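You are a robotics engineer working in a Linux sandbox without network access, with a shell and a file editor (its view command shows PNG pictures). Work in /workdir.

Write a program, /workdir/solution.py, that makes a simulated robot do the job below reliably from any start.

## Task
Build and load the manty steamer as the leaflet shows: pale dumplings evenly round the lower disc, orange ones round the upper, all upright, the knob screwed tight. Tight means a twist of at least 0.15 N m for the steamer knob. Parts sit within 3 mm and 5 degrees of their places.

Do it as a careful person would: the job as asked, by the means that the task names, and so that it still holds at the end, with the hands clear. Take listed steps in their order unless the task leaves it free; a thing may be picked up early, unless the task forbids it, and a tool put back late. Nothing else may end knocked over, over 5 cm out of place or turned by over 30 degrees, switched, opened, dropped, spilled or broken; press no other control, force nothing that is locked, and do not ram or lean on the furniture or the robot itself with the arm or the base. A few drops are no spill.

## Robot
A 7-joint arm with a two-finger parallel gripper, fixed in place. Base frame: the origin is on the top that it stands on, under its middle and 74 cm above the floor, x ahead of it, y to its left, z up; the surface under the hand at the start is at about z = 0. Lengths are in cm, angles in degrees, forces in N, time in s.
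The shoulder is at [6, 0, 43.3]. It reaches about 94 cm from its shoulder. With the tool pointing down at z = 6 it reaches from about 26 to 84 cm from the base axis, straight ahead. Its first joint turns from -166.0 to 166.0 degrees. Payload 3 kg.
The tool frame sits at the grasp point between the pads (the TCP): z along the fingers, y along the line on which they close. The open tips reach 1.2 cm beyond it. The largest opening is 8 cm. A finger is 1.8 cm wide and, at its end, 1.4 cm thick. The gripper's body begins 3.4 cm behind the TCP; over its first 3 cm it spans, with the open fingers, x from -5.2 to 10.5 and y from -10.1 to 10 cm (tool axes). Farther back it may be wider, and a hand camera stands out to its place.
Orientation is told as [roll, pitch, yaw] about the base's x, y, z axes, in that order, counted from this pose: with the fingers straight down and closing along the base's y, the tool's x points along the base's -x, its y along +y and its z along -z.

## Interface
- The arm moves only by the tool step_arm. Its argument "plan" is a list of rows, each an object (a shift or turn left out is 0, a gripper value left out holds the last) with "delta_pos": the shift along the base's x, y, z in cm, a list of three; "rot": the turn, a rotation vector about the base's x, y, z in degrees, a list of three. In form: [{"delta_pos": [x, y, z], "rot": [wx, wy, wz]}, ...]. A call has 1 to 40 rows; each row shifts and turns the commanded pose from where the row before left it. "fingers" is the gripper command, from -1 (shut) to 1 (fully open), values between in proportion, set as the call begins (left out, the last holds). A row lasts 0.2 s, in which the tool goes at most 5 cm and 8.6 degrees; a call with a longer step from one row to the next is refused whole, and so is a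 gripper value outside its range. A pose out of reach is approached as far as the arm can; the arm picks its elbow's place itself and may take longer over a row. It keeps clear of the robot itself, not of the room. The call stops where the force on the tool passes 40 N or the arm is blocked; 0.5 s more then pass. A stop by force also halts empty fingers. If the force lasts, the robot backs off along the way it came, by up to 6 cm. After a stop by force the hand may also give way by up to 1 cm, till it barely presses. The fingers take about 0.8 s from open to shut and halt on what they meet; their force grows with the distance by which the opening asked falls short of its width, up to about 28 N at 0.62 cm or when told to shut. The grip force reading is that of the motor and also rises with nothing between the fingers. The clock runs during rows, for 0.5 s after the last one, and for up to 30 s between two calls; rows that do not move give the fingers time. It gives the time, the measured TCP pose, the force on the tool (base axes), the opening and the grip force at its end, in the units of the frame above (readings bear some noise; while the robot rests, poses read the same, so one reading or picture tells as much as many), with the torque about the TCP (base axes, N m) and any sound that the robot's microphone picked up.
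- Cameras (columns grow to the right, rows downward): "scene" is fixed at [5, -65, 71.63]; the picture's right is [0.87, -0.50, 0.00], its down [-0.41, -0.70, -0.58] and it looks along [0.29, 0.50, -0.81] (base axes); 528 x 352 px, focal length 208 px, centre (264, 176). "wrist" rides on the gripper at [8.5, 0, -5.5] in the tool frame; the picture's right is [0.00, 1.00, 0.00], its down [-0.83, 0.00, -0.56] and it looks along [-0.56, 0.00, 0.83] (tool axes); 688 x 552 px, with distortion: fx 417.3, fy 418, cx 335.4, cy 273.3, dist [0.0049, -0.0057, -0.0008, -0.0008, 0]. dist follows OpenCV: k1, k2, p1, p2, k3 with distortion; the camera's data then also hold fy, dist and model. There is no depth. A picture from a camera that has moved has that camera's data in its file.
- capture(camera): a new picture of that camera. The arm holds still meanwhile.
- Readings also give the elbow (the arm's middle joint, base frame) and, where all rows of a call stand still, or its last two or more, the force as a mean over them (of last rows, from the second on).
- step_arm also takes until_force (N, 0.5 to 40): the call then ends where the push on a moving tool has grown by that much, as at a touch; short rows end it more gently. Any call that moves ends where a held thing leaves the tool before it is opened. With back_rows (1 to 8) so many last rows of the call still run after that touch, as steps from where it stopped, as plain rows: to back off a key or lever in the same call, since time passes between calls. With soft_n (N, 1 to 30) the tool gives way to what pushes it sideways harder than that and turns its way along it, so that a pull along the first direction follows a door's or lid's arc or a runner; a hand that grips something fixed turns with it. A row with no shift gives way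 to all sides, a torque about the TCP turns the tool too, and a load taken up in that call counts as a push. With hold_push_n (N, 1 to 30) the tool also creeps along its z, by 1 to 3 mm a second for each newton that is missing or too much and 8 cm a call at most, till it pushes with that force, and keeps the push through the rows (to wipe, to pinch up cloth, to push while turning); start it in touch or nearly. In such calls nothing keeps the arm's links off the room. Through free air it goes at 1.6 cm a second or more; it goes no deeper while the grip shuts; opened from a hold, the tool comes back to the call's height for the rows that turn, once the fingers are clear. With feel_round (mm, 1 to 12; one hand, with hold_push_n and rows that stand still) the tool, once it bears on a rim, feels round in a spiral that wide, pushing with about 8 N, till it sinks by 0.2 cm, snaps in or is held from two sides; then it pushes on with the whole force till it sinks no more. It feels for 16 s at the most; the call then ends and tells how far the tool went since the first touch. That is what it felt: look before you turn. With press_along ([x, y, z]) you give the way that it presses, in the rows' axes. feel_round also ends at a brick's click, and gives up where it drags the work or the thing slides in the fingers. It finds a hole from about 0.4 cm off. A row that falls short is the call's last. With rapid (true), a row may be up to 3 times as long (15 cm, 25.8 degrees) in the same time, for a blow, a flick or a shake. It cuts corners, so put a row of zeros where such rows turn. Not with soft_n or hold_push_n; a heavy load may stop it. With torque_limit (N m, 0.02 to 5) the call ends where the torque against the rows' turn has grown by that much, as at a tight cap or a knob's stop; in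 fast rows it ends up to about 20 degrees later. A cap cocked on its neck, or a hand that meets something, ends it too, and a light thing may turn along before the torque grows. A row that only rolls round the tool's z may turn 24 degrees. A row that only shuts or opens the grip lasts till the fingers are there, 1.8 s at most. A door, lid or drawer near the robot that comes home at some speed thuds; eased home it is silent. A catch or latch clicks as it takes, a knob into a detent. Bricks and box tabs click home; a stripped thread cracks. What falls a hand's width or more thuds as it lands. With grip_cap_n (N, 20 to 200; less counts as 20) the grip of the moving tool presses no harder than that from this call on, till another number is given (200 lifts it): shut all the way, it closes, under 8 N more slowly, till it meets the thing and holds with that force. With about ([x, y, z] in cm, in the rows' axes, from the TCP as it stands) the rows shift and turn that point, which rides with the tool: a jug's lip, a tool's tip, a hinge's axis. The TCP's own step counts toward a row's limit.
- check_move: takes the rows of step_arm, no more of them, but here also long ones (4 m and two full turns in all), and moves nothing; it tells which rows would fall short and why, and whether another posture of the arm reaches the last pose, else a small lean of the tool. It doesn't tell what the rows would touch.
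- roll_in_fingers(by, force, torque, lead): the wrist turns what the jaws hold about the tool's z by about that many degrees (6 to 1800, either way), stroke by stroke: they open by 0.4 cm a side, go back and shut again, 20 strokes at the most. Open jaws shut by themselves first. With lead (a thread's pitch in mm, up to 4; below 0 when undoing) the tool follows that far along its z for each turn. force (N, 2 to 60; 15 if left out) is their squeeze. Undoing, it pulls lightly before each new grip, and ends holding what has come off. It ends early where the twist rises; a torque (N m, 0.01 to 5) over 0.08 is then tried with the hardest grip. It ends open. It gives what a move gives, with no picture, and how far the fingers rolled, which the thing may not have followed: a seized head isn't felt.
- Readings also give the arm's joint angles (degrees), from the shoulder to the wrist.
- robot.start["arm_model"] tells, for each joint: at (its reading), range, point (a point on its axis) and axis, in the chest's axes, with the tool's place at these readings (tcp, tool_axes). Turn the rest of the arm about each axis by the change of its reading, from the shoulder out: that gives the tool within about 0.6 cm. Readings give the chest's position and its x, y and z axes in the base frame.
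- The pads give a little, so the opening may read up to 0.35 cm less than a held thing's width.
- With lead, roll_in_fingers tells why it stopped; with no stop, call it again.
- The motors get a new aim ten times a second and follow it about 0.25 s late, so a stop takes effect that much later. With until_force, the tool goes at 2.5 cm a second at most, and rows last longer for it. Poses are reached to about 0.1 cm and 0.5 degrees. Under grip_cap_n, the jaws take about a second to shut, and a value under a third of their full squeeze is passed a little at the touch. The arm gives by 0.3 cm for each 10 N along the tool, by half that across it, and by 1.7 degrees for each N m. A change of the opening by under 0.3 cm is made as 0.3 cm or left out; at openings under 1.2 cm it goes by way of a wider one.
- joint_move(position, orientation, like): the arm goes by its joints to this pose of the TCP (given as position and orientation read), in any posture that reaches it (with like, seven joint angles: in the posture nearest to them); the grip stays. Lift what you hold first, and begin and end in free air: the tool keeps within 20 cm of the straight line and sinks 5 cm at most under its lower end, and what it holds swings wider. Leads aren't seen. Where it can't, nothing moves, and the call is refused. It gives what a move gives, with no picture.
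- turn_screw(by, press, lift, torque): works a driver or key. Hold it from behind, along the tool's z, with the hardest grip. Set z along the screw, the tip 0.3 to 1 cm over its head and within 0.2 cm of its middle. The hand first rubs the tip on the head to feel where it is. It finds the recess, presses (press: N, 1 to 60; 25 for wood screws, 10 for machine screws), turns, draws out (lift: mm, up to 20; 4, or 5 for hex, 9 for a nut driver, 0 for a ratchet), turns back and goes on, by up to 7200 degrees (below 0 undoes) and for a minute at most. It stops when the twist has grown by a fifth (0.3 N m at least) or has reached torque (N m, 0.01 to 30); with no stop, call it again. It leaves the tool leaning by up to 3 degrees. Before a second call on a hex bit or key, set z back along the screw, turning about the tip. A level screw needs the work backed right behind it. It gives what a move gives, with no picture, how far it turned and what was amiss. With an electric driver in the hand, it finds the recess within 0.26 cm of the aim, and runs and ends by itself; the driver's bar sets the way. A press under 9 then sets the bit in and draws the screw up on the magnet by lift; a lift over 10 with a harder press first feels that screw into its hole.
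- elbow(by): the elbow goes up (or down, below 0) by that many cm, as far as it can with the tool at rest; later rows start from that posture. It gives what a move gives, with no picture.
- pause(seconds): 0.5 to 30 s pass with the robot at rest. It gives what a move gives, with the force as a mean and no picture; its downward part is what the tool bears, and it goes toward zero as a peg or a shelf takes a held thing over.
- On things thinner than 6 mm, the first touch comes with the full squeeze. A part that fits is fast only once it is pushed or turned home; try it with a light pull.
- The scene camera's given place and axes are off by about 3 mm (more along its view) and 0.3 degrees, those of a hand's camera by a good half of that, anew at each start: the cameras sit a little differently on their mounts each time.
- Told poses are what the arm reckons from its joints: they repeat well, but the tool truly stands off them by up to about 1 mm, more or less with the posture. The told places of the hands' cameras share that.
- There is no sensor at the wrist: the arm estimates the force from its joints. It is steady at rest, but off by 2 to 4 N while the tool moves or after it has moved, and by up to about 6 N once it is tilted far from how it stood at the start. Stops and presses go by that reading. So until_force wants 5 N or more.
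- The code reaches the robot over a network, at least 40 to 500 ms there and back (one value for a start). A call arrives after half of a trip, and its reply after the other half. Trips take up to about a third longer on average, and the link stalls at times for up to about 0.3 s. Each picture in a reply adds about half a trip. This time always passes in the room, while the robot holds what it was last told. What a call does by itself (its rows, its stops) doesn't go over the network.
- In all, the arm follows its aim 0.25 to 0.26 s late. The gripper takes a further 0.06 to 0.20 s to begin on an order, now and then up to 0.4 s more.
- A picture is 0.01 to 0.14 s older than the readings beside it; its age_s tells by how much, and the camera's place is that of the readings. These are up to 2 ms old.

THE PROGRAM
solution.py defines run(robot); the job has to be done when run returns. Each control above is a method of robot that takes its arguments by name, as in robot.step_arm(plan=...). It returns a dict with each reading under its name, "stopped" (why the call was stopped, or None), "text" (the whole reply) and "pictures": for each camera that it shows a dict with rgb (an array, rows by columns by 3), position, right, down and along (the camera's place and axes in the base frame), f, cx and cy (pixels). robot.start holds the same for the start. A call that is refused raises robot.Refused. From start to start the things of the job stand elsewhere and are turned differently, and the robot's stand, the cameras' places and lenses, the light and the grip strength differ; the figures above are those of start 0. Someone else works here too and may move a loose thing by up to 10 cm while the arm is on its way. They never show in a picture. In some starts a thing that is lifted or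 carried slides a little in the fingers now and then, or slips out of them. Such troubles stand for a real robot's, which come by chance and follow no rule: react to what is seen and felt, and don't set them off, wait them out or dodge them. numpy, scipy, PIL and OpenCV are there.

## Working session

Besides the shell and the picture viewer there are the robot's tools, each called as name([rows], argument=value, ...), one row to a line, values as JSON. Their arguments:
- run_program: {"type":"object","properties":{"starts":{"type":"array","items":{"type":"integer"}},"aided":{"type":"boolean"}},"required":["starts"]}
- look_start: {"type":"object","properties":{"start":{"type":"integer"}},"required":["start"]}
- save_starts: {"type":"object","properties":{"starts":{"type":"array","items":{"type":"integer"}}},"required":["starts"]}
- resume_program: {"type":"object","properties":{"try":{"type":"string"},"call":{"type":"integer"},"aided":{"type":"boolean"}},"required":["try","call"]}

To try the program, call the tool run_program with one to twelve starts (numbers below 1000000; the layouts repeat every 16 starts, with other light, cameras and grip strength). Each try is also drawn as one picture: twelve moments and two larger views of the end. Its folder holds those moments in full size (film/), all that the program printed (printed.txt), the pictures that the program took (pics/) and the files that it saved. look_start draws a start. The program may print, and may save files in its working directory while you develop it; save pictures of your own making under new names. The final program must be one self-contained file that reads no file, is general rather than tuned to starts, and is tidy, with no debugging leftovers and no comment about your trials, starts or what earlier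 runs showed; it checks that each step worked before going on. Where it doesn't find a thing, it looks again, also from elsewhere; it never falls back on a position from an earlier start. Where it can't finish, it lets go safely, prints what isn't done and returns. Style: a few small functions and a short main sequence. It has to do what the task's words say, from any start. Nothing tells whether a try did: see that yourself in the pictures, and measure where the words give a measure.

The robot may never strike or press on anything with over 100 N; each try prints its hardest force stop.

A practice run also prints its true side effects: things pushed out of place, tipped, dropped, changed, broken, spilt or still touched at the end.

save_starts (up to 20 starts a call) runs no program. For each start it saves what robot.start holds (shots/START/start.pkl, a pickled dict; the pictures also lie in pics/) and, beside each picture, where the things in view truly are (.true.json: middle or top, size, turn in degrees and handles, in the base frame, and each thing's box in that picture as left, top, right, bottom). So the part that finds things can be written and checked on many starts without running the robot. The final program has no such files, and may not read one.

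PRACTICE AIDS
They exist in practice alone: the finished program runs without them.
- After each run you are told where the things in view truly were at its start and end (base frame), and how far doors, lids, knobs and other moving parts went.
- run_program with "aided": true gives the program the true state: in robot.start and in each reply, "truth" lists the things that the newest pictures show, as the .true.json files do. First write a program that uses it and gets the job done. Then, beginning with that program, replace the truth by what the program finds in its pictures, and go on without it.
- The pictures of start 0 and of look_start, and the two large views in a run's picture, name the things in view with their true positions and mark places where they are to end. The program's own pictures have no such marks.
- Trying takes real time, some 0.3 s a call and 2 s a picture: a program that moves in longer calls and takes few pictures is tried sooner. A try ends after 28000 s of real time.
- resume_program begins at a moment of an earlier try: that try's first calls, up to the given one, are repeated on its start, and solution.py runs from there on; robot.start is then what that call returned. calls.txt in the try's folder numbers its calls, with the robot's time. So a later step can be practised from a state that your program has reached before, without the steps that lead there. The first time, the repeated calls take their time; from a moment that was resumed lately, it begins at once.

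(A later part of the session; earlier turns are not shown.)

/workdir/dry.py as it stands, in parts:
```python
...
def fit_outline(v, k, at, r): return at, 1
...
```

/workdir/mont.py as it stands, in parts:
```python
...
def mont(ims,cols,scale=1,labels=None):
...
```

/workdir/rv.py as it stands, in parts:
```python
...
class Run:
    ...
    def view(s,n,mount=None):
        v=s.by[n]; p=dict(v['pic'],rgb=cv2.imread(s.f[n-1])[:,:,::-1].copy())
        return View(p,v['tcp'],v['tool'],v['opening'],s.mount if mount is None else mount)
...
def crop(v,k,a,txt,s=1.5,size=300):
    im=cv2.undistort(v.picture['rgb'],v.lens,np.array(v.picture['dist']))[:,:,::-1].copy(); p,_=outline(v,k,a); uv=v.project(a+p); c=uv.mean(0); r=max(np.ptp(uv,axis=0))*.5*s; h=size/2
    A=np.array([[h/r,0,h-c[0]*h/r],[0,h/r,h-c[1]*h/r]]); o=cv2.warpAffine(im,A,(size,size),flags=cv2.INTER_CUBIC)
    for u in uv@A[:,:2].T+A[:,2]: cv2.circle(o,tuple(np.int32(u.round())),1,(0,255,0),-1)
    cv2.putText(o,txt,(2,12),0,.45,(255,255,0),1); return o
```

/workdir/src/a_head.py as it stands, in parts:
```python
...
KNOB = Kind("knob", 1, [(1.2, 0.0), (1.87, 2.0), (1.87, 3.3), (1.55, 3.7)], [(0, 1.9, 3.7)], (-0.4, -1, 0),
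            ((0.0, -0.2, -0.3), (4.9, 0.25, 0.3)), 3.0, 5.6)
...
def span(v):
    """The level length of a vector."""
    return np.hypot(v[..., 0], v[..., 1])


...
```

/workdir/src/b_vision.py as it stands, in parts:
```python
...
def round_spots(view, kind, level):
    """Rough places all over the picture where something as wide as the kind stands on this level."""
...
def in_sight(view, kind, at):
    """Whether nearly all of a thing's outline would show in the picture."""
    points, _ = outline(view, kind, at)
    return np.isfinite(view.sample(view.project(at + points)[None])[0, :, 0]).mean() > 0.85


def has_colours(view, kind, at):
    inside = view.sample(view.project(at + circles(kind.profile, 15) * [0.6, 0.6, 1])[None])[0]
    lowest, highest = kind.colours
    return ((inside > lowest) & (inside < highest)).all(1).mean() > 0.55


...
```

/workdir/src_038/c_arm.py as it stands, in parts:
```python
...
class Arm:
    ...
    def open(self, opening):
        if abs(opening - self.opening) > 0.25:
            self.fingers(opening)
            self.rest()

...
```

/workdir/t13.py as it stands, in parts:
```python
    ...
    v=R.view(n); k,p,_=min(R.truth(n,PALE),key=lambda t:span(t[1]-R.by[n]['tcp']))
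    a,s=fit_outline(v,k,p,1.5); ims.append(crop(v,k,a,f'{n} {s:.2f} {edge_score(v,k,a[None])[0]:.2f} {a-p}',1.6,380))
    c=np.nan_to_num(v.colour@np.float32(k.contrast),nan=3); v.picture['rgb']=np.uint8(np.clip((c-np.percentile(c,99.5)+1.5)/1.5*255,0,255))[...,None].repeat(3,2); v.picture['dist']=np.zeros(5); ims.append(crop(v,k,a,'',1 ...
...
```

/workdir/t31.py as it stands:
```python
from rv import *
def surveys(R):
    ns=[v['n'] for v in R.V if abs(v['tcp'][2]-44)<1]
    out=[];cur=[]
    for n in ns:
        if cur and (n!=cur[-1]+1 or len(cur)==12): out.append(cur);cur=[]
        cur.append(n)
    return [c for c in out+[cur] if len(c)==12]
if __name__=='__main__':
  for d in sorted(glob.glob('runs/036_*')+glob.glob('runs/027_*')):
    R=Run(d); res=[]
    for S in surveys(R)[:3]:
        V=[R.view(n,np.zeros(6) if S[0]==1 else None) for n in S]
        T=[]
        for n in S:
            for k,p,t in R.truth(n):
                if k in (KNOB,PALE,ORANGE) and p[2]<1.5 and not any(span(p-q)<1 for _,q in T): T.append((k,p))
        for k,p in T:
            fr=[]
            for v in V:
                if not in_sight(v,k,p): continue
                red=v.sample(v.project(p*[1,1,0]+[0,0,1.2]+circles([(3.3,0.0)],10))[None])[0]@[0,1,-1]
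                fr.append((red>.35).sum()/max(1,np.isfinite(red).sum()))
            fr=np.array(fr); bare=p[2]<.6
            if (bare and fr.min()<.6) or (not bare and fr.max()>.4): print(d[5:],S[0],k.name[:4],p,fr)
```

```bash
cd /workdir && for r in 34 45 11; do grep -v "^$" runs/043_start$r/printed.txt | tail -12 | cut -c1-170; done; grep -v "^$" runs/043_start18/printed.txt | awk -F'[[/]' '($2>=395 && $2<=420)' | cut -c1-200;  python - <<'EOF'
import glob,re,numpy as np
first=[];again=[]
for f in glob.glob('/workdir/runs/04[23]_*/printed.txt'):
    L=[l for l in open(f).read().split('\n') if l.strip()]
    prev=None; pend=None
    for l in L:
        m=re.search(r'route (pale|orange) dumpling \[(.*?)\] \[(.*?)\] t',l)
        if m and 'no route' not in l: pend=(float(m.group(2).split()[2])>2, float(m.group(3).split()[2])>2)
        if 'SETBACK' in l: pend=None; prev=None
        m=re.search(r'RING (\w+) dumpling \[(.*?)\]',l)
        if m:
            v=np.array(m.group(2).split(),float)
            if prev is not None and pend and pend[1] and prev[0]==m.group(1):
                i=np.argmax(np.where(prev[1]>.22,np.abs(prev[1]-v),-1)); (again if pend[0] else first).append(v[i])
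            prev=(m.group(1),v); pend=None
for n,v in(('first',first),('again',again)): v=np.array(v); print(n,len(v),np.percentile(v,[25,50,75,90,97]).round(2),[(t,(v>t).mean().round(2)) for t in(.16,.18,.2,.22)])
EOF
```

```text
[784/68]      stroke [ 0.02 -0.04 -0.01] [ 30.  26.  -0. 129.   1.  25.  39.] None
[787/68]       > roll_in_fingers None ['fingers rolled: 100.0', 'strokes: 2'] 
[787/68]      stroke [ 0.01 -0.05  0.04] [ 30.  25.  -0. 129.   1.  25.  39.] None
[792/68]       > roll_in_fingers None ['fingers rolled: 100.0', 'strokes: 2'] 
[792/68]      stroke [ 0.01 -0.05 -0.07] [ 30.  26.   0. 128.   0.  26.  40.] None
[795/68]       > roll_in_fingers the twist at the wrist rose to the torque asked for ['fingers rolled: 63.0', 'strokes: 3'] 
[795/68]      stroke [-0.07 -0.06 -0.05] [ 26.  26.   3. 128.  -3.  26.  26.] the twist at the wrist rose to the torque asked for
[799/69]      hard [('disc', -19.0), ('disc', 40.0), ('knob', -37.0)]
[806/69]       > roll_in_fingers the twist at the wrist rose to the torque asked for ['fingers rolled: 2.0', 'strokes: 2'] 
[806/69]      stroke [-0.06 -0.    0.01] [ 10.  27.  19. 128. -19.  28. -44.] the twist at the wrist rose to the torque asked for
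[810/70]      hard [('disc', -19.0), ('disc', 40.0), ('knob', -37.0)]
The steamer is built and loaded, and its knob is tight.
[753/69]      stroke [0.02 0.02 0.01] [ -8.  25. -10. 130.  10.  26.  33.] None
[758/69]       > roll_in_fingers None ['fingers rolled: 100.0', 'strokes: 2'] 
[758/69]      stroke [0.02 0.   0.03] [ -8.  25. -10. 130.  11.  26.  33.] None
[762/69]       > roll_in_fingers None ['fingers rolled: 100.0', 'strokes: 2'] 
[762/69]      stroke [ 0.01  0.01 -0.03] [ -8.  25. -11. 130.  11.  26.  32.] None
[767/69]       > roll_in_fingers the twist at the wrist rose to the torque asked for ['fingers rolled: 63.0', 'strokes: 3'] 
[767/69]      stroke [ 0.02  0.01 -0.1 ] [-11.  25.  -7. 130.   7.  25.  14.] the twist at the wrist rose to the torque asked for
[771/70]      hard [('disc', -92.0), ('disc', 16.0), ('knob', -35.0)]
[778/70]       > roll_in_fingers the twist at the wrist rose to the torque asked for ['fingers rolled: 0.0', 'strokes: 2'] 
[778/70]      stroke [ 0.07  0.06 -0.03] [-27.  25.   7. 130.  -8.  26. -54.] the twist at the wrist rose to the torque asked for
[782/71]      hard [('disc', -92.0), ('disc', 16.0), ('knob', -35.0)]
The steamer is built and loaded, and its knob is tight.
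[748/68]      stroke [-0.    0.06 -0.06] [ -8.  23. -10. 133.  10.  24.  33.] None
[752/68]       > roll_in_fingers None ['fingers rolled: 100.0', 'strokes: 2'] 
[752/68]      stroke [ 0.01  0.08 -0.06] [ -7.  24. -11. 133.  11.  24.  32.] None
[755/68]       > roll_in_fingers None ['fingers rolled: 100.0', 'strokes: 2'] 
[755/68]      stroke [-0.01  0.03 -0.03] [ -7.  24. -11. 133.  11.  24.  32.] None
[758/68]       > roll_in_fingers the twist at the wrist rose to the torque asked for ['fingers rolled: 63.0', 'strokes: 3'] 
[758/68]      stroke [ 0.02  0.06 -0.07] [ -7.  24. -11. 133.  10.  24.  29.] the twist at the wrist rose to the torque asked for
[762/69]      hard [('disc', -103.0), ('disc', -7.0), ('knob', -104.0)]
[767/69]       > roll_in_fingers the twist at the wrist rose to the torque asked for ['fingers rolled: 1.0', 'strokes: 2'] 
[767/69]      stroke [-0.01  0.04 -0.01] [-27.  23.   7. 134.  -7.  24. -55.] the twist at the wrist rose to the torque asked for
[771/70]      hard [('disc', -115.0), ('disc', -19.0), ('knob', -119.0)]
The steamer is built and loaded, and its knob is tight.
[396/43] route disc [76.89 37.23  0.  ] [52.9  26.95  7.8 ] t50 h-90>-52 l22 c8 0.0
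[399/44]   seen disc 1.0 [52.91 26.96  2.17] err [ 0.01 -0.04 -0.03] [  0. -19.]
[405/45]   seen disc 1.0 [76.92 37.2  -0.02] err [-0.08  0.   -0.02] [0. 2.]
[416/46] in hand None None [76.9 35.7 15.2  1.   2. ]
[416/46] SETBACK the disc has slid in the fingers
[418/46]       > step_arm stopped in row 25: the force on the tool changed by as much as was asked; the commanded pose now lies on the row's line, as far along as the tool got [] 
first 230 [0.06 0.09 0.14 0.19 0.24] [(0.16, np.float64(0.16)), (0.18, np.float64(0.1)), (0.2, np.float64(0.08)), (0.22, np.float64(0.04))]
again 17 [ 0.07  0.14  0.2  26.36 32.94] [(0.16, np.float64(0.35)), (0.18, np.float64(0.35)), (0.2, np.float64(0.24)), (0.22, np.float64(0.18))]
```

```bash
cd /workdir && cat > t46.py <<'EOF'
from t31 import *
R=Run('runs/043_start12'); ims=[]
for n in range(79,103):
    v=R.view(n); p=np.array([49.9,-33.6,0])
    if not in_sight(v,KNOB,p): continue
    sp=[s for s in round_spots(v,KNOB,1.2) if span(s-p)<4]
    at,s=fit_outline(v,KNOB,p,1.5)
    print(n,len(round_spots(v,KNOB,1.2)),sp,at,round(s,2),has_colours(v,KNOB,at))
    ims.append(crop(v,KNOB,at,f'{n} {s:.2f}',2.5,240))
cv2.imwrite('v/c.png',mont(ims[:10],5,1))
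EOF
python t46.py
```

```text
80 11 [array([ 48.74, -32.68,   1.2 ])] [ 49.62 -33.28   0.  ] 0.71 True
81 7 [array([ 48.94, -31.72,   1.2 ])] [ 49.51 -33.21   0.  ] 0.61 True
88 24 [array([ 49.62, -32.66,   1.2 ])] [ 49.67 -33.23   0.  ] 0.62 True
89 9 [array([ 49.12, -33.32,   1.2 ])] [ 49.53 -33.43   0.  ] 0.54 True
90 1 [array([ 48.41, -33.8 ,   1.2 ])] [ 49.47 -33.5    0.  ] 0.51 True
92 19 [array([ 48.86, -32.29,   1.2 ])] [ 49.67 -33.21   0.  ] 0.7 True
100 25 [array([ 49.7 , -32.11,   1.2 ])] [ 49.76 -33.12   0.  ] 0.6 True
101 15 [array([ 49.45, -33.14,   1.2 ])] [ 49.61 -33.32   0.  ] 0.54 True
102 4 [array([ 48.57, -33.77,   1.2 ])] [ 49.47 -33.46   0.  ] 0.53 True
```

View /workdir/v/c.png

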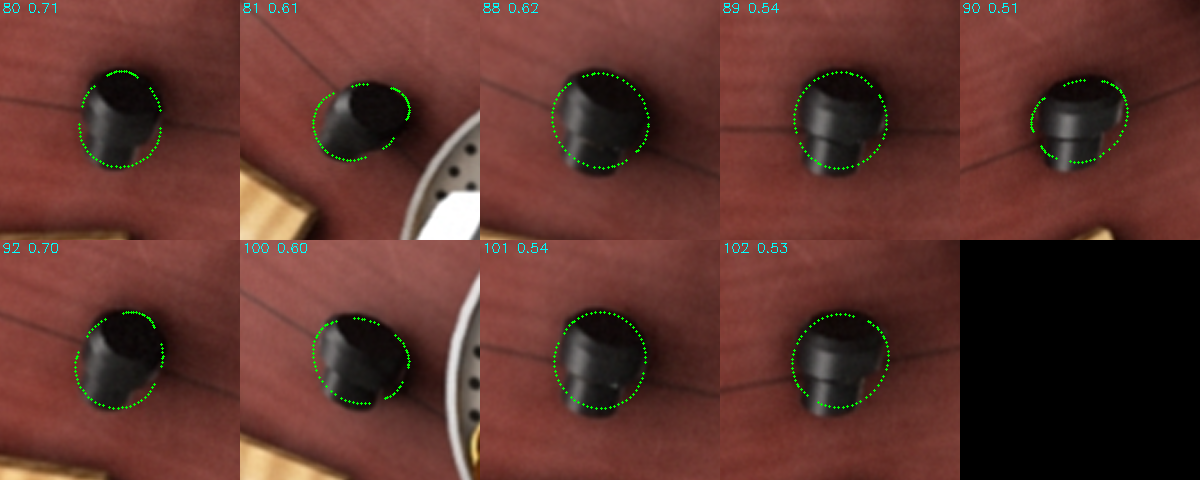

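```bash
cd /workdir && ls && wc -l src/*.py && cat src/a_head.py src/b_vision.py
```

```text
d1.txt
d2.txt
dev.py
dry.py
exp0.py
exp1.py
exp2.py
exp3.py
exp4.py
exp5.py
exp6.py
exp7.py
exp8.py
exp9.py
kin.py
lg.sh
lib0.py
mk.sh
mont.py
pics
probe_rows.pkl
runs
rv.py
shots
sm.py
solution.py
src
src_022
src_038
start0
t1.py
t10.py
t11.py
t12.py
t13.py
t14.py
t15.py
t16.py
t17.py
t18.py
t19.py
t2.py
t20.py
t21.py
t22.py
t23.py
t24.py
t25.py
t26.py
t27.py
t28.py
t29.py
t3.py
t30.py
t31.py
t32.py
t33.py
t4.py
t40.py
t41.py
t42.py
t43.py
t44.py
t45.py
t46.py
t5.py
t6.py
t7.py
t8.py
t9.py
v
  119 src/a_head.py
  176 src/b_vision.py
  154 src/c_arm.py
  242 src/d_plan.py
  129 src/e_find.py
  333 src/f_job.py
   56 src/z_dev.py
 1209 total
"""Build and load the manty steamer: disc, pale dumplings, disc, orange dumplings, knob.

Lengths are in cm and angles in degrees, in the robot's base frame unless said otherwise.
"""
from copy import copy
from dataclasses import dataclass
from itertools import islice

import cv2
import numpy as np
from scipy.ndimage import binary_opening, distance_transform_edt
from scipy.optimize import least_squares
from scipy.spatial import Delaunay
from scipy.spatial.transform import Rotation, Slerp

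UP = np.array([0.0, 0.0, 1.0])
DOWN = np.diag([-1.0, 1.0, -1.0])  # the tool's axes at orientation zero


# ---------------------------------------------------------------- the parts

@dataclass(eq=False)
class Kind:
    """A round part. Colours are told as the logarithms of green, red/green and green/blue."""
    name: str
    count: int
    profile: list  # (radius, height) of the circles that span its outline
    solids: list  # (inner radius, outer radius, height) of the tubes that the hand has to miss
    contrast: tuple  # the mix of colours in which it is brighter than its surroundings
    colours: tuple  # the lowest and highest colours inside its outline
    grip_height: float = 0.0
    opening: float = 0.0  # of the fingers, to pass over it
    soft: bool = False

    @property
    def radius(self):
        return max(self.profile)[0]


@dataclass(eq=False)
class Thing:
    kind: Kind
    at: np.ndarray  # the middle of its foot
    fixed: bool = False  # it has its place on the steamer for good
    short: float = 0.0  # how far the fingers stop short of their usual grip on it


STEEL = (3.9, -0.2, -0.2), (6.0, 0.28, 0.3)
STAND = Kind("stand", 1, [(8.03, 0.8)], [(0, 8.0, 0.8), (0, 0.5, 14.8)], (0, -1, 0), STEEL)
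DISC = Kind("disc", 2, [(10.0, 0.1), (10.0, 1.2)], [(9.6, 10.0, 1.2), (0, 1.3, 5.6)], (0, -1, 0), STEEL,
            4.5, 5.0)
PALE = Kind("pale dumpling", 5, [(2.1, 0.1), (2.53, 0.6), (2.57, 1.1), (2.33, 1.95), (1.75, 2.7), (0.65, 3.7)],
            [(0, 2.55, 2.0), (0, 1.6, 3.7)], (0.7, -2, 0), ((4.3, -0.2, -0.15), (6.0, 0.25, 0.45)), 1.5, 6.2, True)
ORANGE = Kind("orange dumpling", 5, [(2.15, 0.2), (2.45, 0.5), (2.54, 1.2), (2.45, 2.1), (1.95, 2.8), (1.0, 3.2)],
              [(0, 2.55, 3.2)], (0, 0, 1), ((3.0, -0.05, 0.55), (6.0, 0.9, 2.0)), 1.5, 6.2, True)
KNOB = Kind("knob", 1, [(1.2, 0.0), (1.87, 2.0), (1.87, 3.3), (1.55, 3.7)], [(0, 1.9, 3.7)], (-0.4, -1, 0),
            ((0.0, -0.2, -0.3), (4.9, 0.25, 0.3)), 3.0, 5.6)
KINDS = STAND, DISC, KNOB, ORANGE, PALE

BOARD_TOP = 1.2
SEATS = 2.2, 7.8, 13.4  # where the lower disc, the upper disc and the knob rest on the rod
ROD_TOP = 14.8
OVER_ROD = 17.6  # a part carried at this level clears the rod even if it slides to the fingertips
DISC_FLOOR = 0.35
HOLE_RINGS = np.array([2.536, 3.894, 5.263, 6.624, 7.989, 9.078])  # radii of a disc's perforations
RING = 6.2  # radius of the circle of dumplings on the leaflet
BRIM = 5.33  # the opening at which the fingers stand just off a dumpling
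SLACK = 0.22  # a dumpling that is farther from its slot is set again
KNOB_SLIDE = 0.72  # how far the knob goes down the rod before its thread bites
PITCH = 1.25  # of the thread, in mm
STROKE = 100  # how far the knob is turned with one grip
TWIST = 0.25  # N m, at which the knob counts as seated
REACH = 105.0  # no part lies farther from the robot


def polar(radius, angle, z=0.0):
    radius, angle, z = np.broadcast_arrays(radius, np.radians(angle), z)
    return np.stack([radius * np.cos(angle), radius * np.sin(angle), z], -1)


def bearing(v):
    return np.degrees(np.arctan2(v[..., 1], v[..., 0]))


def span(v):
    """The level length of a vector."""
    return np.hypot(v[..., 0], v[..., 1])


def wrap(angle):
    return (angle + 180) % 360 - 180


def turn(vector):
    return Rotation.from_rotvec(vector, degrees=True).as_matrix()


def attitude(heading, tilt):
    """Tool axes for a grip whose fingers close along a level line; a positive tilt raises the camera."""
    angles = np.stack(np.broadcast_arrays(heading, tilt), -1)
    return Rotation.from_euler("ZY", angles, degrees=True).as_matrix() @ DOWN


def circles(profile, step):
    return np.concatenate([polar(radius, np.arange(0, 360, step), z) for radius, z in profile])


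def level_grid(middle, reach, step):
    steps = step * np.arange(-int(reach / step), int(reach / step) + 1)
    return middle + np.stack(np.meshgrid(steps, steps, 0.0), -1)[:, :, 0]


def finger_points(opening):
    """Points round both fingers, in tool axes."""
    sections = [(1.2, 1.4), (0.2, 1.4), (-0.8, 1.5), (-2.1, 2.1), (-3.4, 2.7)]
    return np.array([[x, side * (opening / 2 + y), z] for side in (-1, 1) for z, thickness in sections
                     for x in (-0.9, 0.0, 0.9) for y in np.linspace(0, thickness, 4)])


# ---------------------------------------------------------------- seeing

class View:
    """A picture of the wrist camera, freed of distortion, and the pose that it was taken from."""

    def __init__(self, picture, tcp, tool, opening, mount):
        self.picture, self.tool = picture, tool
        self.lens = np.array([[picture["f"], 0, picture["cx"]], [0, picture.get("fy", picture["f"]), picture["cy"]],
                              [0, 0, 1.0]])
        rgb = cv2.undistort(np.float32(picture["rgb"]), self.lens, np.array(picture.get("dist", np.zeros(5))))
        red, green, blue = cv2.split(np.log(cv2.GaussianBlur(rgb, (0, 0), 0.8) + 8))
        self.colour = cv2.merge([green, red - green, green - blue])
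        self.correct(mount)
        hidden = np.zeros(green.shape, np.uint8)
        for finger in np.split(tcp + finger_points(opening) @ tool.T, 2):
            cv2.fillConvexPoly(hidden, cv2.convexHull(np.int32(self.project(finger))), 1)
        hidden = cv2.dilate(hidden, np.ones((25, 25), np.uint8))
        hidden[:3] = hidden[-3:] = hidden[:, :3] = hidden[:, -3:] = 1
        self.colour[hidden > 0] = np.nan

    def correct(self, mount):
        """Allow for the camera's shift and turn on its mount (six numbers, in tool axes)."""
        self.origin = self.picture["position"] + self.tool @ mount[:3]
        self.axes = np.array([self.picture[k] for k in ("right", "down", "along")]) @ turn(self.tool @ mount[3:]).T

    def project(self, points):
        image = (points - self.origin) @ (self.lens @ self.axes).T
        return image[..., :2] / np.maximum(image[..., 2:], 1e-3)

    def on_plane(self, pixels, point, normal=UP):
        rays = np.c_[pixels, np.ones(len(pixels))] @ np.linalg.inv(self.lens @ self.axes).T
        return self.origin + rays * ((point - self.origin) @ normal / (rays @ normal))[:, None]

    def sample(self, pixels):
        """The colours at a table of pixels; NaN outside the picture and on the fingers."""
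        return cv2.remap(self.colour, np.float32(np.clip(pixels, -9, 9999)), None, cv2.INTER_LINEAR,
                         borderValue=(np.nan,) * 3)

    def from_above(self, middle, reach, cell):
        """A level square of points round this middle, and the colours that they show in."""
        points = level_grid(middle, reach, cell)
        return points, self.sample(self.project(points))


def colour_gap(first, second):
    return np.linalg.norm((first - second) * [1, 3, 2], axis=-1)


def outline(view, kind, at):
    """Points of the kind's outline, from its foot, and their outward directions in the picture."""
    points = circles(kind.profile, 3)
    outward = polar(1.0, np.arange(0, 360, 6))[:, :2]
    return points[np.argmax(view.project(at + points) @ outward.T, 0)], outward


def edge_score(view, kind, feet):
    """How well the outline is borne out, up to 1, at each of some places close together."""
    points, outward = outline(view, kind, feet.mean(0))
    pixels = view.project(feet[:, None] + points)
    across, along = (colour_gap(view.sample(pixels - step), view.sample(pixels + step)) ** 2
                     for step in (2 * outward, 2 * outward[:, ::-1] * [1, -1]))
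    seen = np.isfinite(across + along).sum(1)
    return np.nansum((across - along) / (across + along + 0.01), 1) / np.maximum(seen, 0.7 * len(points))


def snap_to_edges(view, kind, at):
    """Shift a place by a few pixels so that the outline lies on the picture's edges."""
    points, outward = outline(view, kind, at)
    pixels, offsets = view.project(at + points), np.arange(-6, 6.1, 0.5)
    colours = view.sample(pixels[:, None] + offsets[:, None] * outward[:, None])
    gap = np.nan_to_num(colour_gap(colours[:, :-4], colours[:, 4:]))
    weight = np.clip(gap.max(1) / 0.15, 0, 1) * np.isfinite(colours).all((1, 2))
    edges = pixels + offsets[2:-2][gap.argmax(1), None] * outward

    def misfit(shift):
        return weight * ((view.project(at + [*shift, 0] + points) - edges) * outward).sum(1)
    return at + [*least_squares(misfit, np.zeros(2), loss="soft_l1").x, 0]


def fit_outline(view, kind, near, reach):
    """The best place for the kind within reach of a guess at the same height, and its score."""
    for width, step in ((reach, 0.12), (0.45, 0.05)):
        feet = level_grid(near, width, step).reshape(-1, 3)
        near = feet[edge_score(view, kind, feet).argmax()]
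    at = snap_to_edges(view, kind, near)
    return at, edge_score(view, kind, at[None])[0]


def round_spots(view, kind, level):
    """Rough places all over the picture where something as wide as the kind stands on this level."""
    (radius, height), cell = max(kind.profile), 0.25
    grid, colours = view.from_above(np.r_[view.origin[:2], level + height], 70, cell)
    flat = cv2.GaussianBlur(colours @ np.float32(kind.contrast), (0, 0), 1)
    slope = np.nan_to_num(np.stack(np.gradient(flat)))
    slope /= np.sqrt((slope ** 2).sum(0) + 0.03 ** 2)
    size = int(radius / cell) + 3
    offset = np.mgrid[-size:size + 1, -size:size + 1]
    distance = np.maximum(np.hypot(*offset), 1)
    ring = np.exp(-(distance - radius / cell) ** 2)
    votes = -sum(cv2.filter2D(s, -1, o / distance * ring / ring.sum()) for s, o in zip(slope, offset))
    peaks = (votes > 0.45) & (votes == cv2.dilate(votes, np.ones((9, 9), np.uint8)))
    return grid[peaks] - height * UP


def holes(view, floor, reach):
    """The pixels of dark spots as large as a disc's holes, on a level floor within reach of this point."""
    cell = 0.05
    points, colours = view.from_above(floor, reach, cell)
    shade = np.nan_to_num(colours[..., 0], nan=0.0)
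    dark = cv2.morphologyEx(shade, cv2.MORPH_BLACKHAT, cv2.getStructuringElement(cv2.MORPH_ELLIPSE, (19, 19)))
    _, _, stats, middles = cv2.connectedComponentsWithStats(np.uint8((dark > 0.5) | (shade == 0)))
    width, height, area = stats[:, 2:].T
    middles = middles[(area > 25) & (area < 170) & (area > 0.55 * width * height)]
    return view.project(points[0, 0] + cell * np.c_[middles, np.zeros(len(middles))])


def ring_misfit(view, pixels, floor, normal=UP):
    """How far each spot lies from the nearest ring of holes of a disc whose floor has this middle."""
    radii = np.linalg.norm(view.on_plane(pixels, floor, normal) - floor, axis=1)
    return radii - HOLE_RINGS[np.abs(radii[:, None] - HOLE_RINGS).argmin(1)]


def fit_disc(view, near, reach=1.5):
    """A disc's foot, its axis and the pixels of its holes, from a guess of the foot; None if it isn't there."""
    floor = near + DISC_FLOOR * UP
    pixels = holes(view, floor, reach + 10)
    spots = view.on_plane(pixels, floor)
    for width, step in ((reach, 0.25), (0.3, 0.1)):
        floors = level_grid(floor, width, step).reshape(-1, 3)
        off = np.abs(span(spots - floors[:, None])[..., None] - HOLE_RINGS).min(-1)
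        floor = floors[np.exp(-(off / 0.25) ** 2).sum(1).argmax()]
    if (span(spots - floor) < 9.5).sum() < 25:
        return None

    def pose(x):
        return floor + x[:3], turn([*x[3:], 0]) @ UP
    x = np.zeros(5)
    for slack in (0.15, 0.03):
        x = least_squares(lambda x: ring_misfit(view, pixels, *pose(x)), x, loss="arctan", f_scale=slack).x
    floor, axis = pose(x)
    good = np.abs(ring_misfit(view, pixels, floor, axis)) < 0.04
    on_disc = np.linalg.norm(view.on_plane(pixels, floor, axis) - floor, axis=1) < 9.4
    if good.sum() < max(25, 0.5 * on_disc.sum()) or np.linalg.norm(x[:3]) > 2.5:
        return None
    return floor - DISC_FLOOR * axis, axis, pixels[good]


def in_sight(view, kind, at):
    """Whether nearly all of a thing's outline would show in the picture."""
    points, _ = outline(view, kind, at)
    return np.isfinite(view.sample(view.project(at + points)[None])[0, :, 0]).mean() > 0.85


def has_colours(view, kind, at):
    inside = view.sample(view.project(at + circles(kind.profile, 15) * [0.6, 0.6, 1])[None])[0]
    lowest, highest = kind.colours
    return ((inside > lowest) & (inside < highest)).all(1).mean() > 0.55


def sightings(views, kind, levels, ground):
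    """Places where the views agree on a thing of the kind, the surest first, each after its score.

    It is sought on these levels, and ground(views, spot) tells what it would really stand on.
    """
    found = []
    for view, spot in [(view, spot) for view in views for level in levels for spot in round_spots(view, kind, level)]:
        level = ground(views, spot)
        spot = np.r_[view.on_plane(view.project(spot[None]), level * UP)[0, :2], level]
        if span(spot) > REACH or any(span(spot - at) < 1.0 for _, at in found):
            continue
        at, score = fit_outline(view, kind, spot, 1.5)
        if score > 0.55 and in_sight(view, kind, at) and has_colours(view, kind, at) and ground(views, at) == level:
            nearest = sorted((v for v in views if in_sight(v, kind, at)), key=lambda v: span(v.origin - at))
            fits = sorted((fit_outline(v, kind, at, 1.2) for v in nearest[:3]), key=lambda fit: -fit[1])[:2]
            found.append((sum(score for _, score in fits) / (len(fits) + 0.05), fits[0][0]))
    return sorted(found, key=lambda sighting: -sighting[0])
```

```bash
cd /workdir && cat src/c_arm.py src/d_plan.py
```

```text
# ---------------------------------------------------------------- the arm

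class Setback(Exception):
    """A step did not go as planned."""


class Kinematics:
    """The arm's model; every method takes a batch of postures or poses."""

    def __init__(self, start):
        model = start["arm_model"]
        self.at = np.array(model["at"])
        self.axes = np.array(model["axis"]) / np.linalg.norm(model["axis"], axis=1, keepdims=True)
        self.points = np.array(model["point"] + [model["tcp"]]) + start["chest position"]
        self.tool = Rotation.from_matrix(np.transpose(model["tool_axes"])).as_matrix()
        self.low, self.high = np.transpose(model["range"])
        self.shoulder = self.points[0]

    def forward(self, q):
        """The joints' points followed by the TCP, the joints' axes, and the tool's axes."""
        frame = np.broadcast_to(np.eye(3), (len(q), 3, 3))
        points, axes = [np.broadcast_to(self.shoulder, (len(q), 3))], []
        for j in range(7):
            axes.append(frame @ self.axes[j])
            frame = frame @ turn((q[:, j, None] - self.at[j]) * self.axes[j])
            points.append(points[-1] + frame @ (self.points[j + 1] - self.points[j]))
        return np.stack(points, 1), np.stack(axes, 1), frame @ self.tool

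    def solve(self, tcp, tool, q, rounds, elbow_up=0.0):
        """Postures near q for these poses, and whether they reach them."""
        for left in range(rounds, -1, -1):
            points, axes, now = self.forward(q)
            error = np.c_[(tcp - points[:, 7]) / 30, Rotation.from_matrix(tool @ now.swapaxes(1, 2)).as_rotvec()]
            if not left:
                return q, np.linalg.norm(error, axis=1) < 0.003
            effect = np.concatenate([np.cross(axes, points[:, 7:] - points[:, :7]) / 30, axes], 2)
            used = (2 * q - self.low - self.high) / (self.high - self.low)
            step = -(0.15 * used ** 9 + elbow_up * used * [0, 0, 0.3, 0, 0.05, 0, 0]) * (left > 4)
            damping = (3e-4 + 0.05 * (error ** 2).sum(1))[:, None, None] * np.eye(6)
            rest = error[..., None] - effect.swapaxes(1, 2) @ step[..., None]
            step = step + (effect @ np.linalg.solve(effect.swapaxes(1, 2) @ effect + damping, rest))[..., 0]
            step /= np.maximum(1, np.abs(step).max(1, keepdims=True) / 0.4)
            q = np.clip(q + np.degrees(step), self.low + 2, self.high - 2)

    def posture(self, tcp, tool):
        """Postures with the elbow up for these poses, and whether they reach them."""
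        q = np.tile([0.0, 25, 0, 115, 0, 35, 0], (len(tool), 1))
        q[:, 0] = bearing(tcp - 20 * tool[:, :, 2] - self.shoulder)
        q[:, 6] = wrap(q[:, 0] - bearing(tool[:, :, 1]) + 135) - 45
        return self.solve(tcp, tool, q, 35, elbow_up=1.0)

    def margin(self, q):
        return np.minimum(q - self.low, self.high - q).min(-1)


def rows_through(tcps, turns):
    rots = (turns[1:] * turns[:-1].inv()).as_rotvec(degrees=True)
    return [{"delta_pos": shift.tolist(), "rot": rot.tolist()} for shift, rot in zip(np.diff(tcps, axis=0), rots)]


class Arm:
    """The robot's controls, in absolute poses."""

    def __init__(self, robot):
        self.robot, self.model = robot, Kinematics(robot.start)
        self.mount = np.zeros(6)
        self.load, self.trail = None, []  # the thing in the fingers, and the poses since it was gripped
        self.note(robot.start)

    def note(self, reply):
        self.reply, self.tcp, self.opening = reply, np.array(reply["position"]), reply["gripper_width"]
        self.tool = Rotation.from_euler("xyz", reply["orientation"], degrees=True).as_matrix() @ DOWN
        self.q = np.array(reply["joint angles"])
        return reply["stopped"]

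    def follow(self, tcps, tools, speed=3.5, **options):
        """Glide through these poses at up to so many cm a row; tells how many of them it has left behind."""
        way = np.vstack([self.tcp, tcps])
        turns = Rotation.from_matrix(np.concatenate([[self.tool], tools]))
        rows = np.maximum(np.linalg.norm(np.diff(way, axis=0), axis=1) / speed,
                          np.degrees((turns[1:] * turns[:-1].inv()).magnitude()) / 7.5)
        marks = np.r_[0, np.cumsum(rows + 1e-6)]
        for begin, end in zip(*[np.linspace(0, marks[-1], int(marks[-1] / 24) + 2)[k:] for k in (0, 1)]):
            s = np.linspace(0, 1, int(1.5 * (end - begin)) + 4)
            s = np.clip(begin + (end - begin) * s * s * (3 - 2 * s), 0, marks[-1])
            plan = rows_through(np.transpose([np.interp(s, marks, column) for column in way.T]), Slerp(marks, turns)(s))
            if self.note(self.robot.step_arm(plan=plan, **options)):
                break
        behind = (np.linalg.norm(way - self.tcp, axis=1) + 5 * (turns * Rotation.from_matrix(self.tool.T)).magnitude()).argmin()
        self.trail += list(zip(way, turns.as_matrix()))[:behind + 1]
        return behind

    def move(self, tcp, **options):
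        self.follow([tcp], [self.tool], **options)

    def go(self, tcps, tools, **options):
        """Like follow, for a way that has to be gone to its end. A lightly held load may pass for lost."""
        tcps, tools = np.reshape(tcps, (-1, 3)), np.reshape(tools, (-1, 3, 3))
        for _ in range(8):
            behind = min(self.follow(tcps, tools, **options), len(tcps) - 1)
            stopped = self.reply["stopped"]
            if not (stopped and "left the tool" in stopped and self.holds()):
                break
            tcps, tools = tcps[behind:], tools[behind:]
        if stopped or np.linalg.norm(self.tcp - tcps[-1]) > 1.0:
            raise Setback(stopped or "the arm fell short")

    def can_go(self, tcps, tools):
        plan = rows_through(np.vstack([self.tcp, tcps]), Rotation.from_matrix(np.concatenate([[self.tool], tools])))
        return "fall short" not in self.robot.check_move(plan=plan)["text"]

    def settle(self, tcp, tool):
        """Take out what a move has left of the way to a pose."""
        for _ in range(3):
            if np.linalg.norm(tcp - self.tcp) < 0.04 and np.abs(tool - self.tool).max() < 0.004:
                break
            self.go(tcp, tool, speed=1.0)

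    def swing(self, tcp, tool, q):
        """Go by the joints to a pose high over the table."""
        orientation = Rotation.from_matrix(tool @ DOWN).as_euler("xyz", degrees=True)
        try:
            stopped = self.note(self.robot.joint_move(position=tcp.tolist(), orientation=orientation.tolist(),
                                                      like=q.tolist()))
        except self.robot.Refused as refusal:
            stopped = str(refusal)
        if stopped:
            raise Setback(stopped)

    def fingers(self, opening, cap=20):
        self.note(self.robot.step_arm(plan=[{}], fingers=opening / 4 - 1, grip_cap_n=cap))

    def rest(self):
        self.note(self.robot.step_arm(plan=[{}]))
        return self.reply

    def holds(self):
        """Whether the load is between the fingers."""
        if self.load and self.load.kind.soft:
            grip = np.mean([self.rest()["grasp_force"] for _ in range(6)])
            log('     holds', grip, self.opening)
            return grip > 0.22
        return bool(self.load) and self.rest()["gripper_width"] > 2.0

    def open(self, opening):
        if abs(opening - self.opening) > 0.25:
            self.fingers(opening)
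            self.rest()

    def look(self):
        picture = self.robot.capture(camera="wrist")["pictures"]["wrist"]
        return View(picture, self.tcp, self.tool, self.opening, self.mount)


# ---------------------------------------------------------------- finding a way

def box_points(low, high):
    """Points on a box's faces."""
    ticks = [np.linspace(a, b, int((b - a) / 1.4) + 2) for a, b in zip(low, high)]
    points = np.stack(np.meshgrid(*ticks), -1).reshape(-1, 3)
    return points[((points == low) | (points == high)).any(1)]


HAND = np.vstack([  # in tool axes: the palm, the box on its back, the camera, its stalk and the flange
    box_points((-2.05, -10.1, -9.8), (2.05, 10.1, -3.4)),
    box_points((-5.2, -1.6, -8.2), (-3.0, 1.6, -4.8)),
    box_points((-1.2, -1.3, -2.35), (1.2, 1.3, 0.0)) @ turn([0, -34, 0]).T + [8.25, 0, -5.65],
    np.linspace((3.0, 0, -8.5), (7.0, 0, -7.0), 4),
    polar(4.4, np.arange(0, 360, 20), -10.7)])
WRIST = np.array([[0, 0, -14.5, 4.6], [0, 0, -20, 4.6], [0, 0, -25, 4.6], [-4.4, -4.4, -13.4, 2.9]])  # balls
PLATE = np.array([[-18.7, -12.7, 7.3], [14.2, 21.2, 9.7]])  # that the arm stands on
COLUMN = np.array([[6.0, 0.0, 8.5, 50.0], [-1.0, 0.0, 10.0, 24.0]])  # the arm's foot: x, y, radius and top
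CELLS = np.dstack([*np.mgrid[-70:130, -130:130], np.zeros((200, 260))])  # of the table's maps
CAMERA = np.array([8.5, 0, -5.5])  # in tool axes
ALL_TILTS = -50, -42, -35, -28, -20, -10, 0, 10, 20, 30, 37, 44, 51
ATTEMPTS = 14
HOVER = 7.0  # how far before a grip the hand stops to look
HIGH = 32.0  # from this height up the hand is clear of everything on the table
GATE = 14.0  # a low load goes round the rod at this distance


def look_up(chart, points):
    cell = np.clip(np.int32(points - CELLS[0, 0] + 0.5), 0, np.subtract(CELLS.shape, 1))
    return chart[cell[..., 0], cell[..., 1]]


class Table:
    """What is known of the table and the things on it."""

    def __init__(self):
        self.things = []
        self.phase = 0.0  # the bearing of the rings' first slot
        self.room = None  # how far each cell is from anything tall
        self.top_room = None  # how far it is from the end of the bare top

    def all(self, kind):
        return [thing for thing in self.things if thing.kind is kind]

    def loose(self, kind):
        return [thing for thing in self.all(kind) if not thing.fixed]

    @property
    def rod(self):
        return self.all(STAND)[0].at

    @property
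    def top(self):
        """The highest disc on the rod, or else the stand."""
        return max(self.all(STAND) + [disc for disc in self.all(DISC) if disc.fixed], key=lambda thing: thing.at[2])

    def on_steamer(self, thing):
        return thing.kind is STAND or span(thing.at - self.rod) < 10 and thing.at[2] > SEATS[0] - 0.1

    def close_stack(self):
        """A part has gone on the rod: all that is on the steamer by now stays as it is."""
        for thing in self.things:
            thing.fixed = self.on_steamer(thing)

    def ground(self, views, spot):
        """The height of what a small thing at this spot stands on: a disc, a board or the red table."""
        under = [disc.at[2] + DISC_FLOOR for disc in self.all(DISC) if span(spot - disc.at) < 9.5]
        ring = spot * [1, 1, 0] + circles([(3.3, BOARD_TOP)], 10)
        red = np.array([view.sample(view.project(ring[None])) for view in views]) @ [0, 1, -1]
        return max(under) if under else 0.0 if (red > 0.35).sum() > (red < 0.35).sum() else BOARD_TOP

    def room_among_things(self, things):
        return np.min([span(CELLS - thing.at) - thing.kind.radius for thing in things], 0)

    def make_maps(self, views):
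        """What hides the reddish table or floor in every view, and is no part, is tall; the top lies among the parts."""
        colours = np.array([view.sample(view.project(CELLS)) for view in views])
        open_view = [cv2.morphologyEx(np.uint8(red > 0.22), cv2.MORPH_OPEN, np.ones((5, 5))) for red in colours[..., 1]]
        tall = (np.isfinite(colours[..., 1]).sum(0) > 1) & ~np.any(open_view, 0)
        tall &= (CELLS[..., 0] > PLATE[1, 0] + 1) | (np.abs(CELLS[..., 1]) > 32)
        tall &= self.room_among_things(self.things) > 3
        self.room = np.minimum(distance_transform_edt(~binary_opening(tall, np.ones((7, 7)))), 99)
        outlines = np.vstack([thing.at + circles(thing.kind.profile, 30) for thing in self.things])
        among = Delaunay(outlines[:, :2]).find_simplex(CELLS[..., :2]) >= 0
        bare = (colours @ [0, 1, -1] > 0.35).any(0) | (self.room_among_things(self.all(DISC)) < 1)
        self.top_room = distance_transform_edt(bare & among)

    def free_places(self, shoulder):
        """A few places on the bare top that are easy to work at, the best first."""
        room = np.minimum(self.top_room + 2, self.room_among_things(self.things))
        merit = np.minimum(room, 10) + np.minimum(span(CELLS - self.rod), 26) / 2
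        merit = np.where(room > 6, merit - np.abs(span(CELLS - shoulder) - 50) / 5, -np.inf)
        for _ in range(3):
            if np.isfinite(merit.max()):
                place = CELLS.reshape(-1, 3)[merit.argmax()]
                merit[span(CELLS - place) < 12] = -np.inf
                yield place

    def distance(self, points, without=None):
        """From each point to the nearest obstacle but the table top."""
        nearest = look_up(self.room, points) - 1.0
        beyond = np.maximum(PLATE[0] - points, points - PLATE[1])
        nearest = np.minimum(nearest, np.linalg.norm(np.maximum(beyond, 0), axis=-1))
        tubes = [(*thing.at[:2], inner, outer, thing.at[2] + height) for thing in self.things
                 for inner, outer, height in thing.kind.solids if thing is not without or inner]
        for x, y, inner, outer, top in tubes:
            low = points[..., 2] < top + 4
            radius, z = span(points[low] - [x, y, 0]), points[low][:, 2]
            aside = np.maximum(np.maximum(radius - outer, inner - radius), 0)
            nearest[low] = np.minimum(nearest[low], np.hypot(aside, np.maximum(z - top, 0)))
        return nearest

    def clearance(self, model, q, opening, thing, floor=0.0):
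        """The least room round the fingers, hand and forearm in each posture, not counting the thing."""
        joints, axes, tool = model.forward(q)

        def placed(points):
            return joints[:, 7:] + points @ tool.swapaxes(1, 2)
        elbow, wrist = joints[:, 3:4], joints[:, 4:5]
        body = np.concatenate([placed(HAND), placed(WRIST[:, :3]), wrist + axes[:, 5:6] * [[-4], [4]],
                               wrist + (elbow - wrist) * [[0.2], [0.4]]], 1)
        radii = np.r_[np.zeros(len(HAND)), WRIST[:, 3], [6.0] * 4]
        floor = np.where(look_up(self.top_room, body) > 2, floor, max(floor, BOARD_TOP))
        room = np.minimum(self.distance(body, thing), body[..., 2] - floor)
        for x, y, radius, top in COLUMN:
            room = np.minimum(room, np.maximum(span(body - [x, y, 0]) - radius, body[..., 2] - top))
        fingers = self.distance(placed(finger_points(opening)), thing) + 0.3
        camera = span(placed(CAMERA[None]) - model.shoulder) - 11.5  # the robot keeps it well off itself
        return np.hstack([room - radii, fingers, camera]).min(1)


@dataclass
class Route:
    """A way to take a thing and bring it over its goal, as poses of the hand."""
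    thing: Thing
    goal: np.ndarray
    tcps: np.ndarray
    tools: np.ndarray
    posture: np.ndarray  # at the high pose before the grip
    cost: float


def grip_point(thing, foot, tool):
    """Where the TCP holds a thing: as low as the fingertips allow."""
    tips = 1.2 * np.abs(tool[..., 2, 2]) + 0.9 * np.abs(tool[..., 2, 0])
    return foot + np.maximum(thing.kind.grip_height, tips + 0.3)[..., None] * UP - thing.short * tool[..., 2]


def high_point(model, tcp, tool):
    """A place high over this one where the arm is at ease with the tool held that way."""
    wrist = tcp - 20 * tool[..., 2] - model.shoulder
    outward = np.clip(span(wrist), 40, 58) - span(wrist)
    return tcp * [1, 1, 0] + polar(outward, bearing(wrist), HIGH)


def carry_way(start, goal, rod, level):
    """Places of a load's foot, from over the start to over the goal; a goal beside the rod is met from outside."""
    corners = [start, goal]
    if 1 < span(goal - rod) < GATE and span(goal - start) > 3:
        first, radius = bearing(start - rod), GATE if level < goal[2] + 4.5 else RING + 1
        corners[1:1] = rod + polar(radius, first + np.linspace(0, wrap(bearing(goal - rod) - first), 9))
    marks = np.r_[0, np.cumsum(span(np.diff(corners, axis=0)) + 1e-6)]
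    along = np.linspace(0, marks[-1], 21)
    return np.stack([np.interp(along, marks, np.array(corners)[:, k]) for k in (0, 1)] + [along * 0 + level], -1)


def strain(model, q, reached, clearance):
    """A cost for postures that are cramped or near a joint's limit; infinite for those that won't do."""
    cost = 6 * np.maximum(2.0 - clearance, 0) ** 2 + (np.maximum(16 - model.margin(q), 0) / 5) ** 2
    cost += (np.maximum(42 - q[:, 3], 0) / 5) ** 2 + (q[:, 2] / 60) ** 2
    return np.where(reached & (clearance > 0.45), cost, np.inf)


def rate_grips(model, table, thing, foot, tools):
    """The postures that hold the thing with its foot at this place, and their costs."""
    q, reached = model.posture(grip_point(thing, foot, tools), tools)
    clearance = np.zeros(len(q))
    clearance[reached] = table.clearance(model, q[reached], thing.kind.opening, thing, foot[2])
    return q, strain(model, q, reached, clearance)


def rate_way(model, table, thing, q, tcps, tools):
    """Track some ways, each from its posture: the last postures and the worst cost on each way."""
    worst = np.zeros(len(q))
    for tcp, tool in zip(tcps.swapaxes(0, 1), tools.swapaxes(0, 1)):
        q, reached = model.solve(tcp, tool, q, 6)
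        worst = np.maximum(worst, strain(model, q, reached, table.clearance(model, q, thing.kind.opening, thing)))
    return q, worst


def rate_exit(model, table, thing, q, foot, tools):
    """Rate the way between a grip and the high pose."""
    grips = grip_point(thing, foot, tools)
    hovers = grips - HOVER * tools[:, :, 2]
    way = np.concatenate([np.linspace(grips, hovers, 4)[1:], np.linspace(hovers, high_point(model, hovers, tools), 6)])
    return rate_way(model, table, thing, q, way.swapaxes(0, 1), np.repeat(tools[:, None], len(way), 1))


def boxed_in(model, table, thing):
    """Whether the hand could no longer get at a thing once the steamer beside it is built up to its turn."""
    later = copy(table)
    seats = SEATS[:1 if thing.kind is PALE else 2]
    later.things = table.all(STAND) + [Thing(DISC, table.rod + seat * UP) for seat in seats]
    tools = attitude(*(a.ravel() for a in np.meshgrid(np.arange(0, 360, 7.5), ALL_TILTS)))
    q, cost = rate_grips(model, later, thing, thing.at, tools)
    best = np.argsort(cost)[:20]
    return np.isinf(cost[best] + rate_exit(model, later, thing, q[best], thing.at, tools[best])[1]).all()


def load_way(thing, goal, rod, level, tool, spin):
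    """The poses of the hand from the lift of a thing to the level over its goal."""
    lift = thing.at - 2.5 * tool[:, 2] + UP  # back along the tool, from under what overhangs
    feet = np.vstack([lift, carry_way(lift, goal, rod, level)])
    tools = turn(np.clip(np.linspace(-0.05, 1.15, len(feet)), 0, 1)[:, None] * spin * UP) @ tool
    return grip_point(thing, feet, tools), tools


def plan_routes(model, table, thing, goal, tilts, level):
    """Routes that bring a thing's foot to the goal, over at least this level, the easiest first."""
    heading, tilt = (a.ravel() for a in np.meshgrid(np.arange(0, 360, 7.5), tilts))
    tools = attitude(heading, tilt)
    q_take, cost_take = rate_grips(model, table, thing, thing.at, tools)
    q_put, cost_put = rate_grips(model, table, thing, goal, tools)
    cost = cost_take[:, None] + cost_put + (np.abs(tilt) / 15)[:, None] + np.abs(q_take[:, None] - q_put).sum(-1) / 100
    cost[tilt[:, None] != tilt] = np.inf
    order = np.argsort(cost, axis=None)[:np.isfinite(cost).sum()]
    for batch, extra in [(order[:30], 0), (order[:30], 5), (order[30:330:5], 0), (order[:600:10], 10)]:
        if not len(batch):
            continue
        take, put = np.unravel_index(batch, cost.shape)
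        by_joints = (q_put[put] - q_take[take]) @ [1, 0, 1, 0, 0, 0, -1]
        spins = by_joints + wrap(heading[put] - heading[take] - by_joints)
        tcps, held = map(np.array, zip(*[load_way(thing, goal, table.rod, level + extra, tool, spin)
                                         for tool, spin in zip(tools[take], spins)]))
        postures, way_in = rate_exit(model, table, thing, q_take[take], thing.at, tools[take])
        q, carrying = rate_way(model, table, thing, q_take[take], tcps, held)
        descent = grip_point(thing, goal + [2 * UP, 0 * UP], held[:, -2:])
        q, lowering = rate_way(model, table, thing, q, descent, held[:, -2:])
        _, way_out = rate_exit(model, table, thing, q, goal, tools[put])
        total = cost[take, put] + way_in + np.maximum(carrying, lowering) + way_out
        for i in np.argsort(total)[:np.isfinite(total).sum()][:9:4]:
            yield Route(thing, goal, tcps[i], held[i], postures[i], total[i])
```

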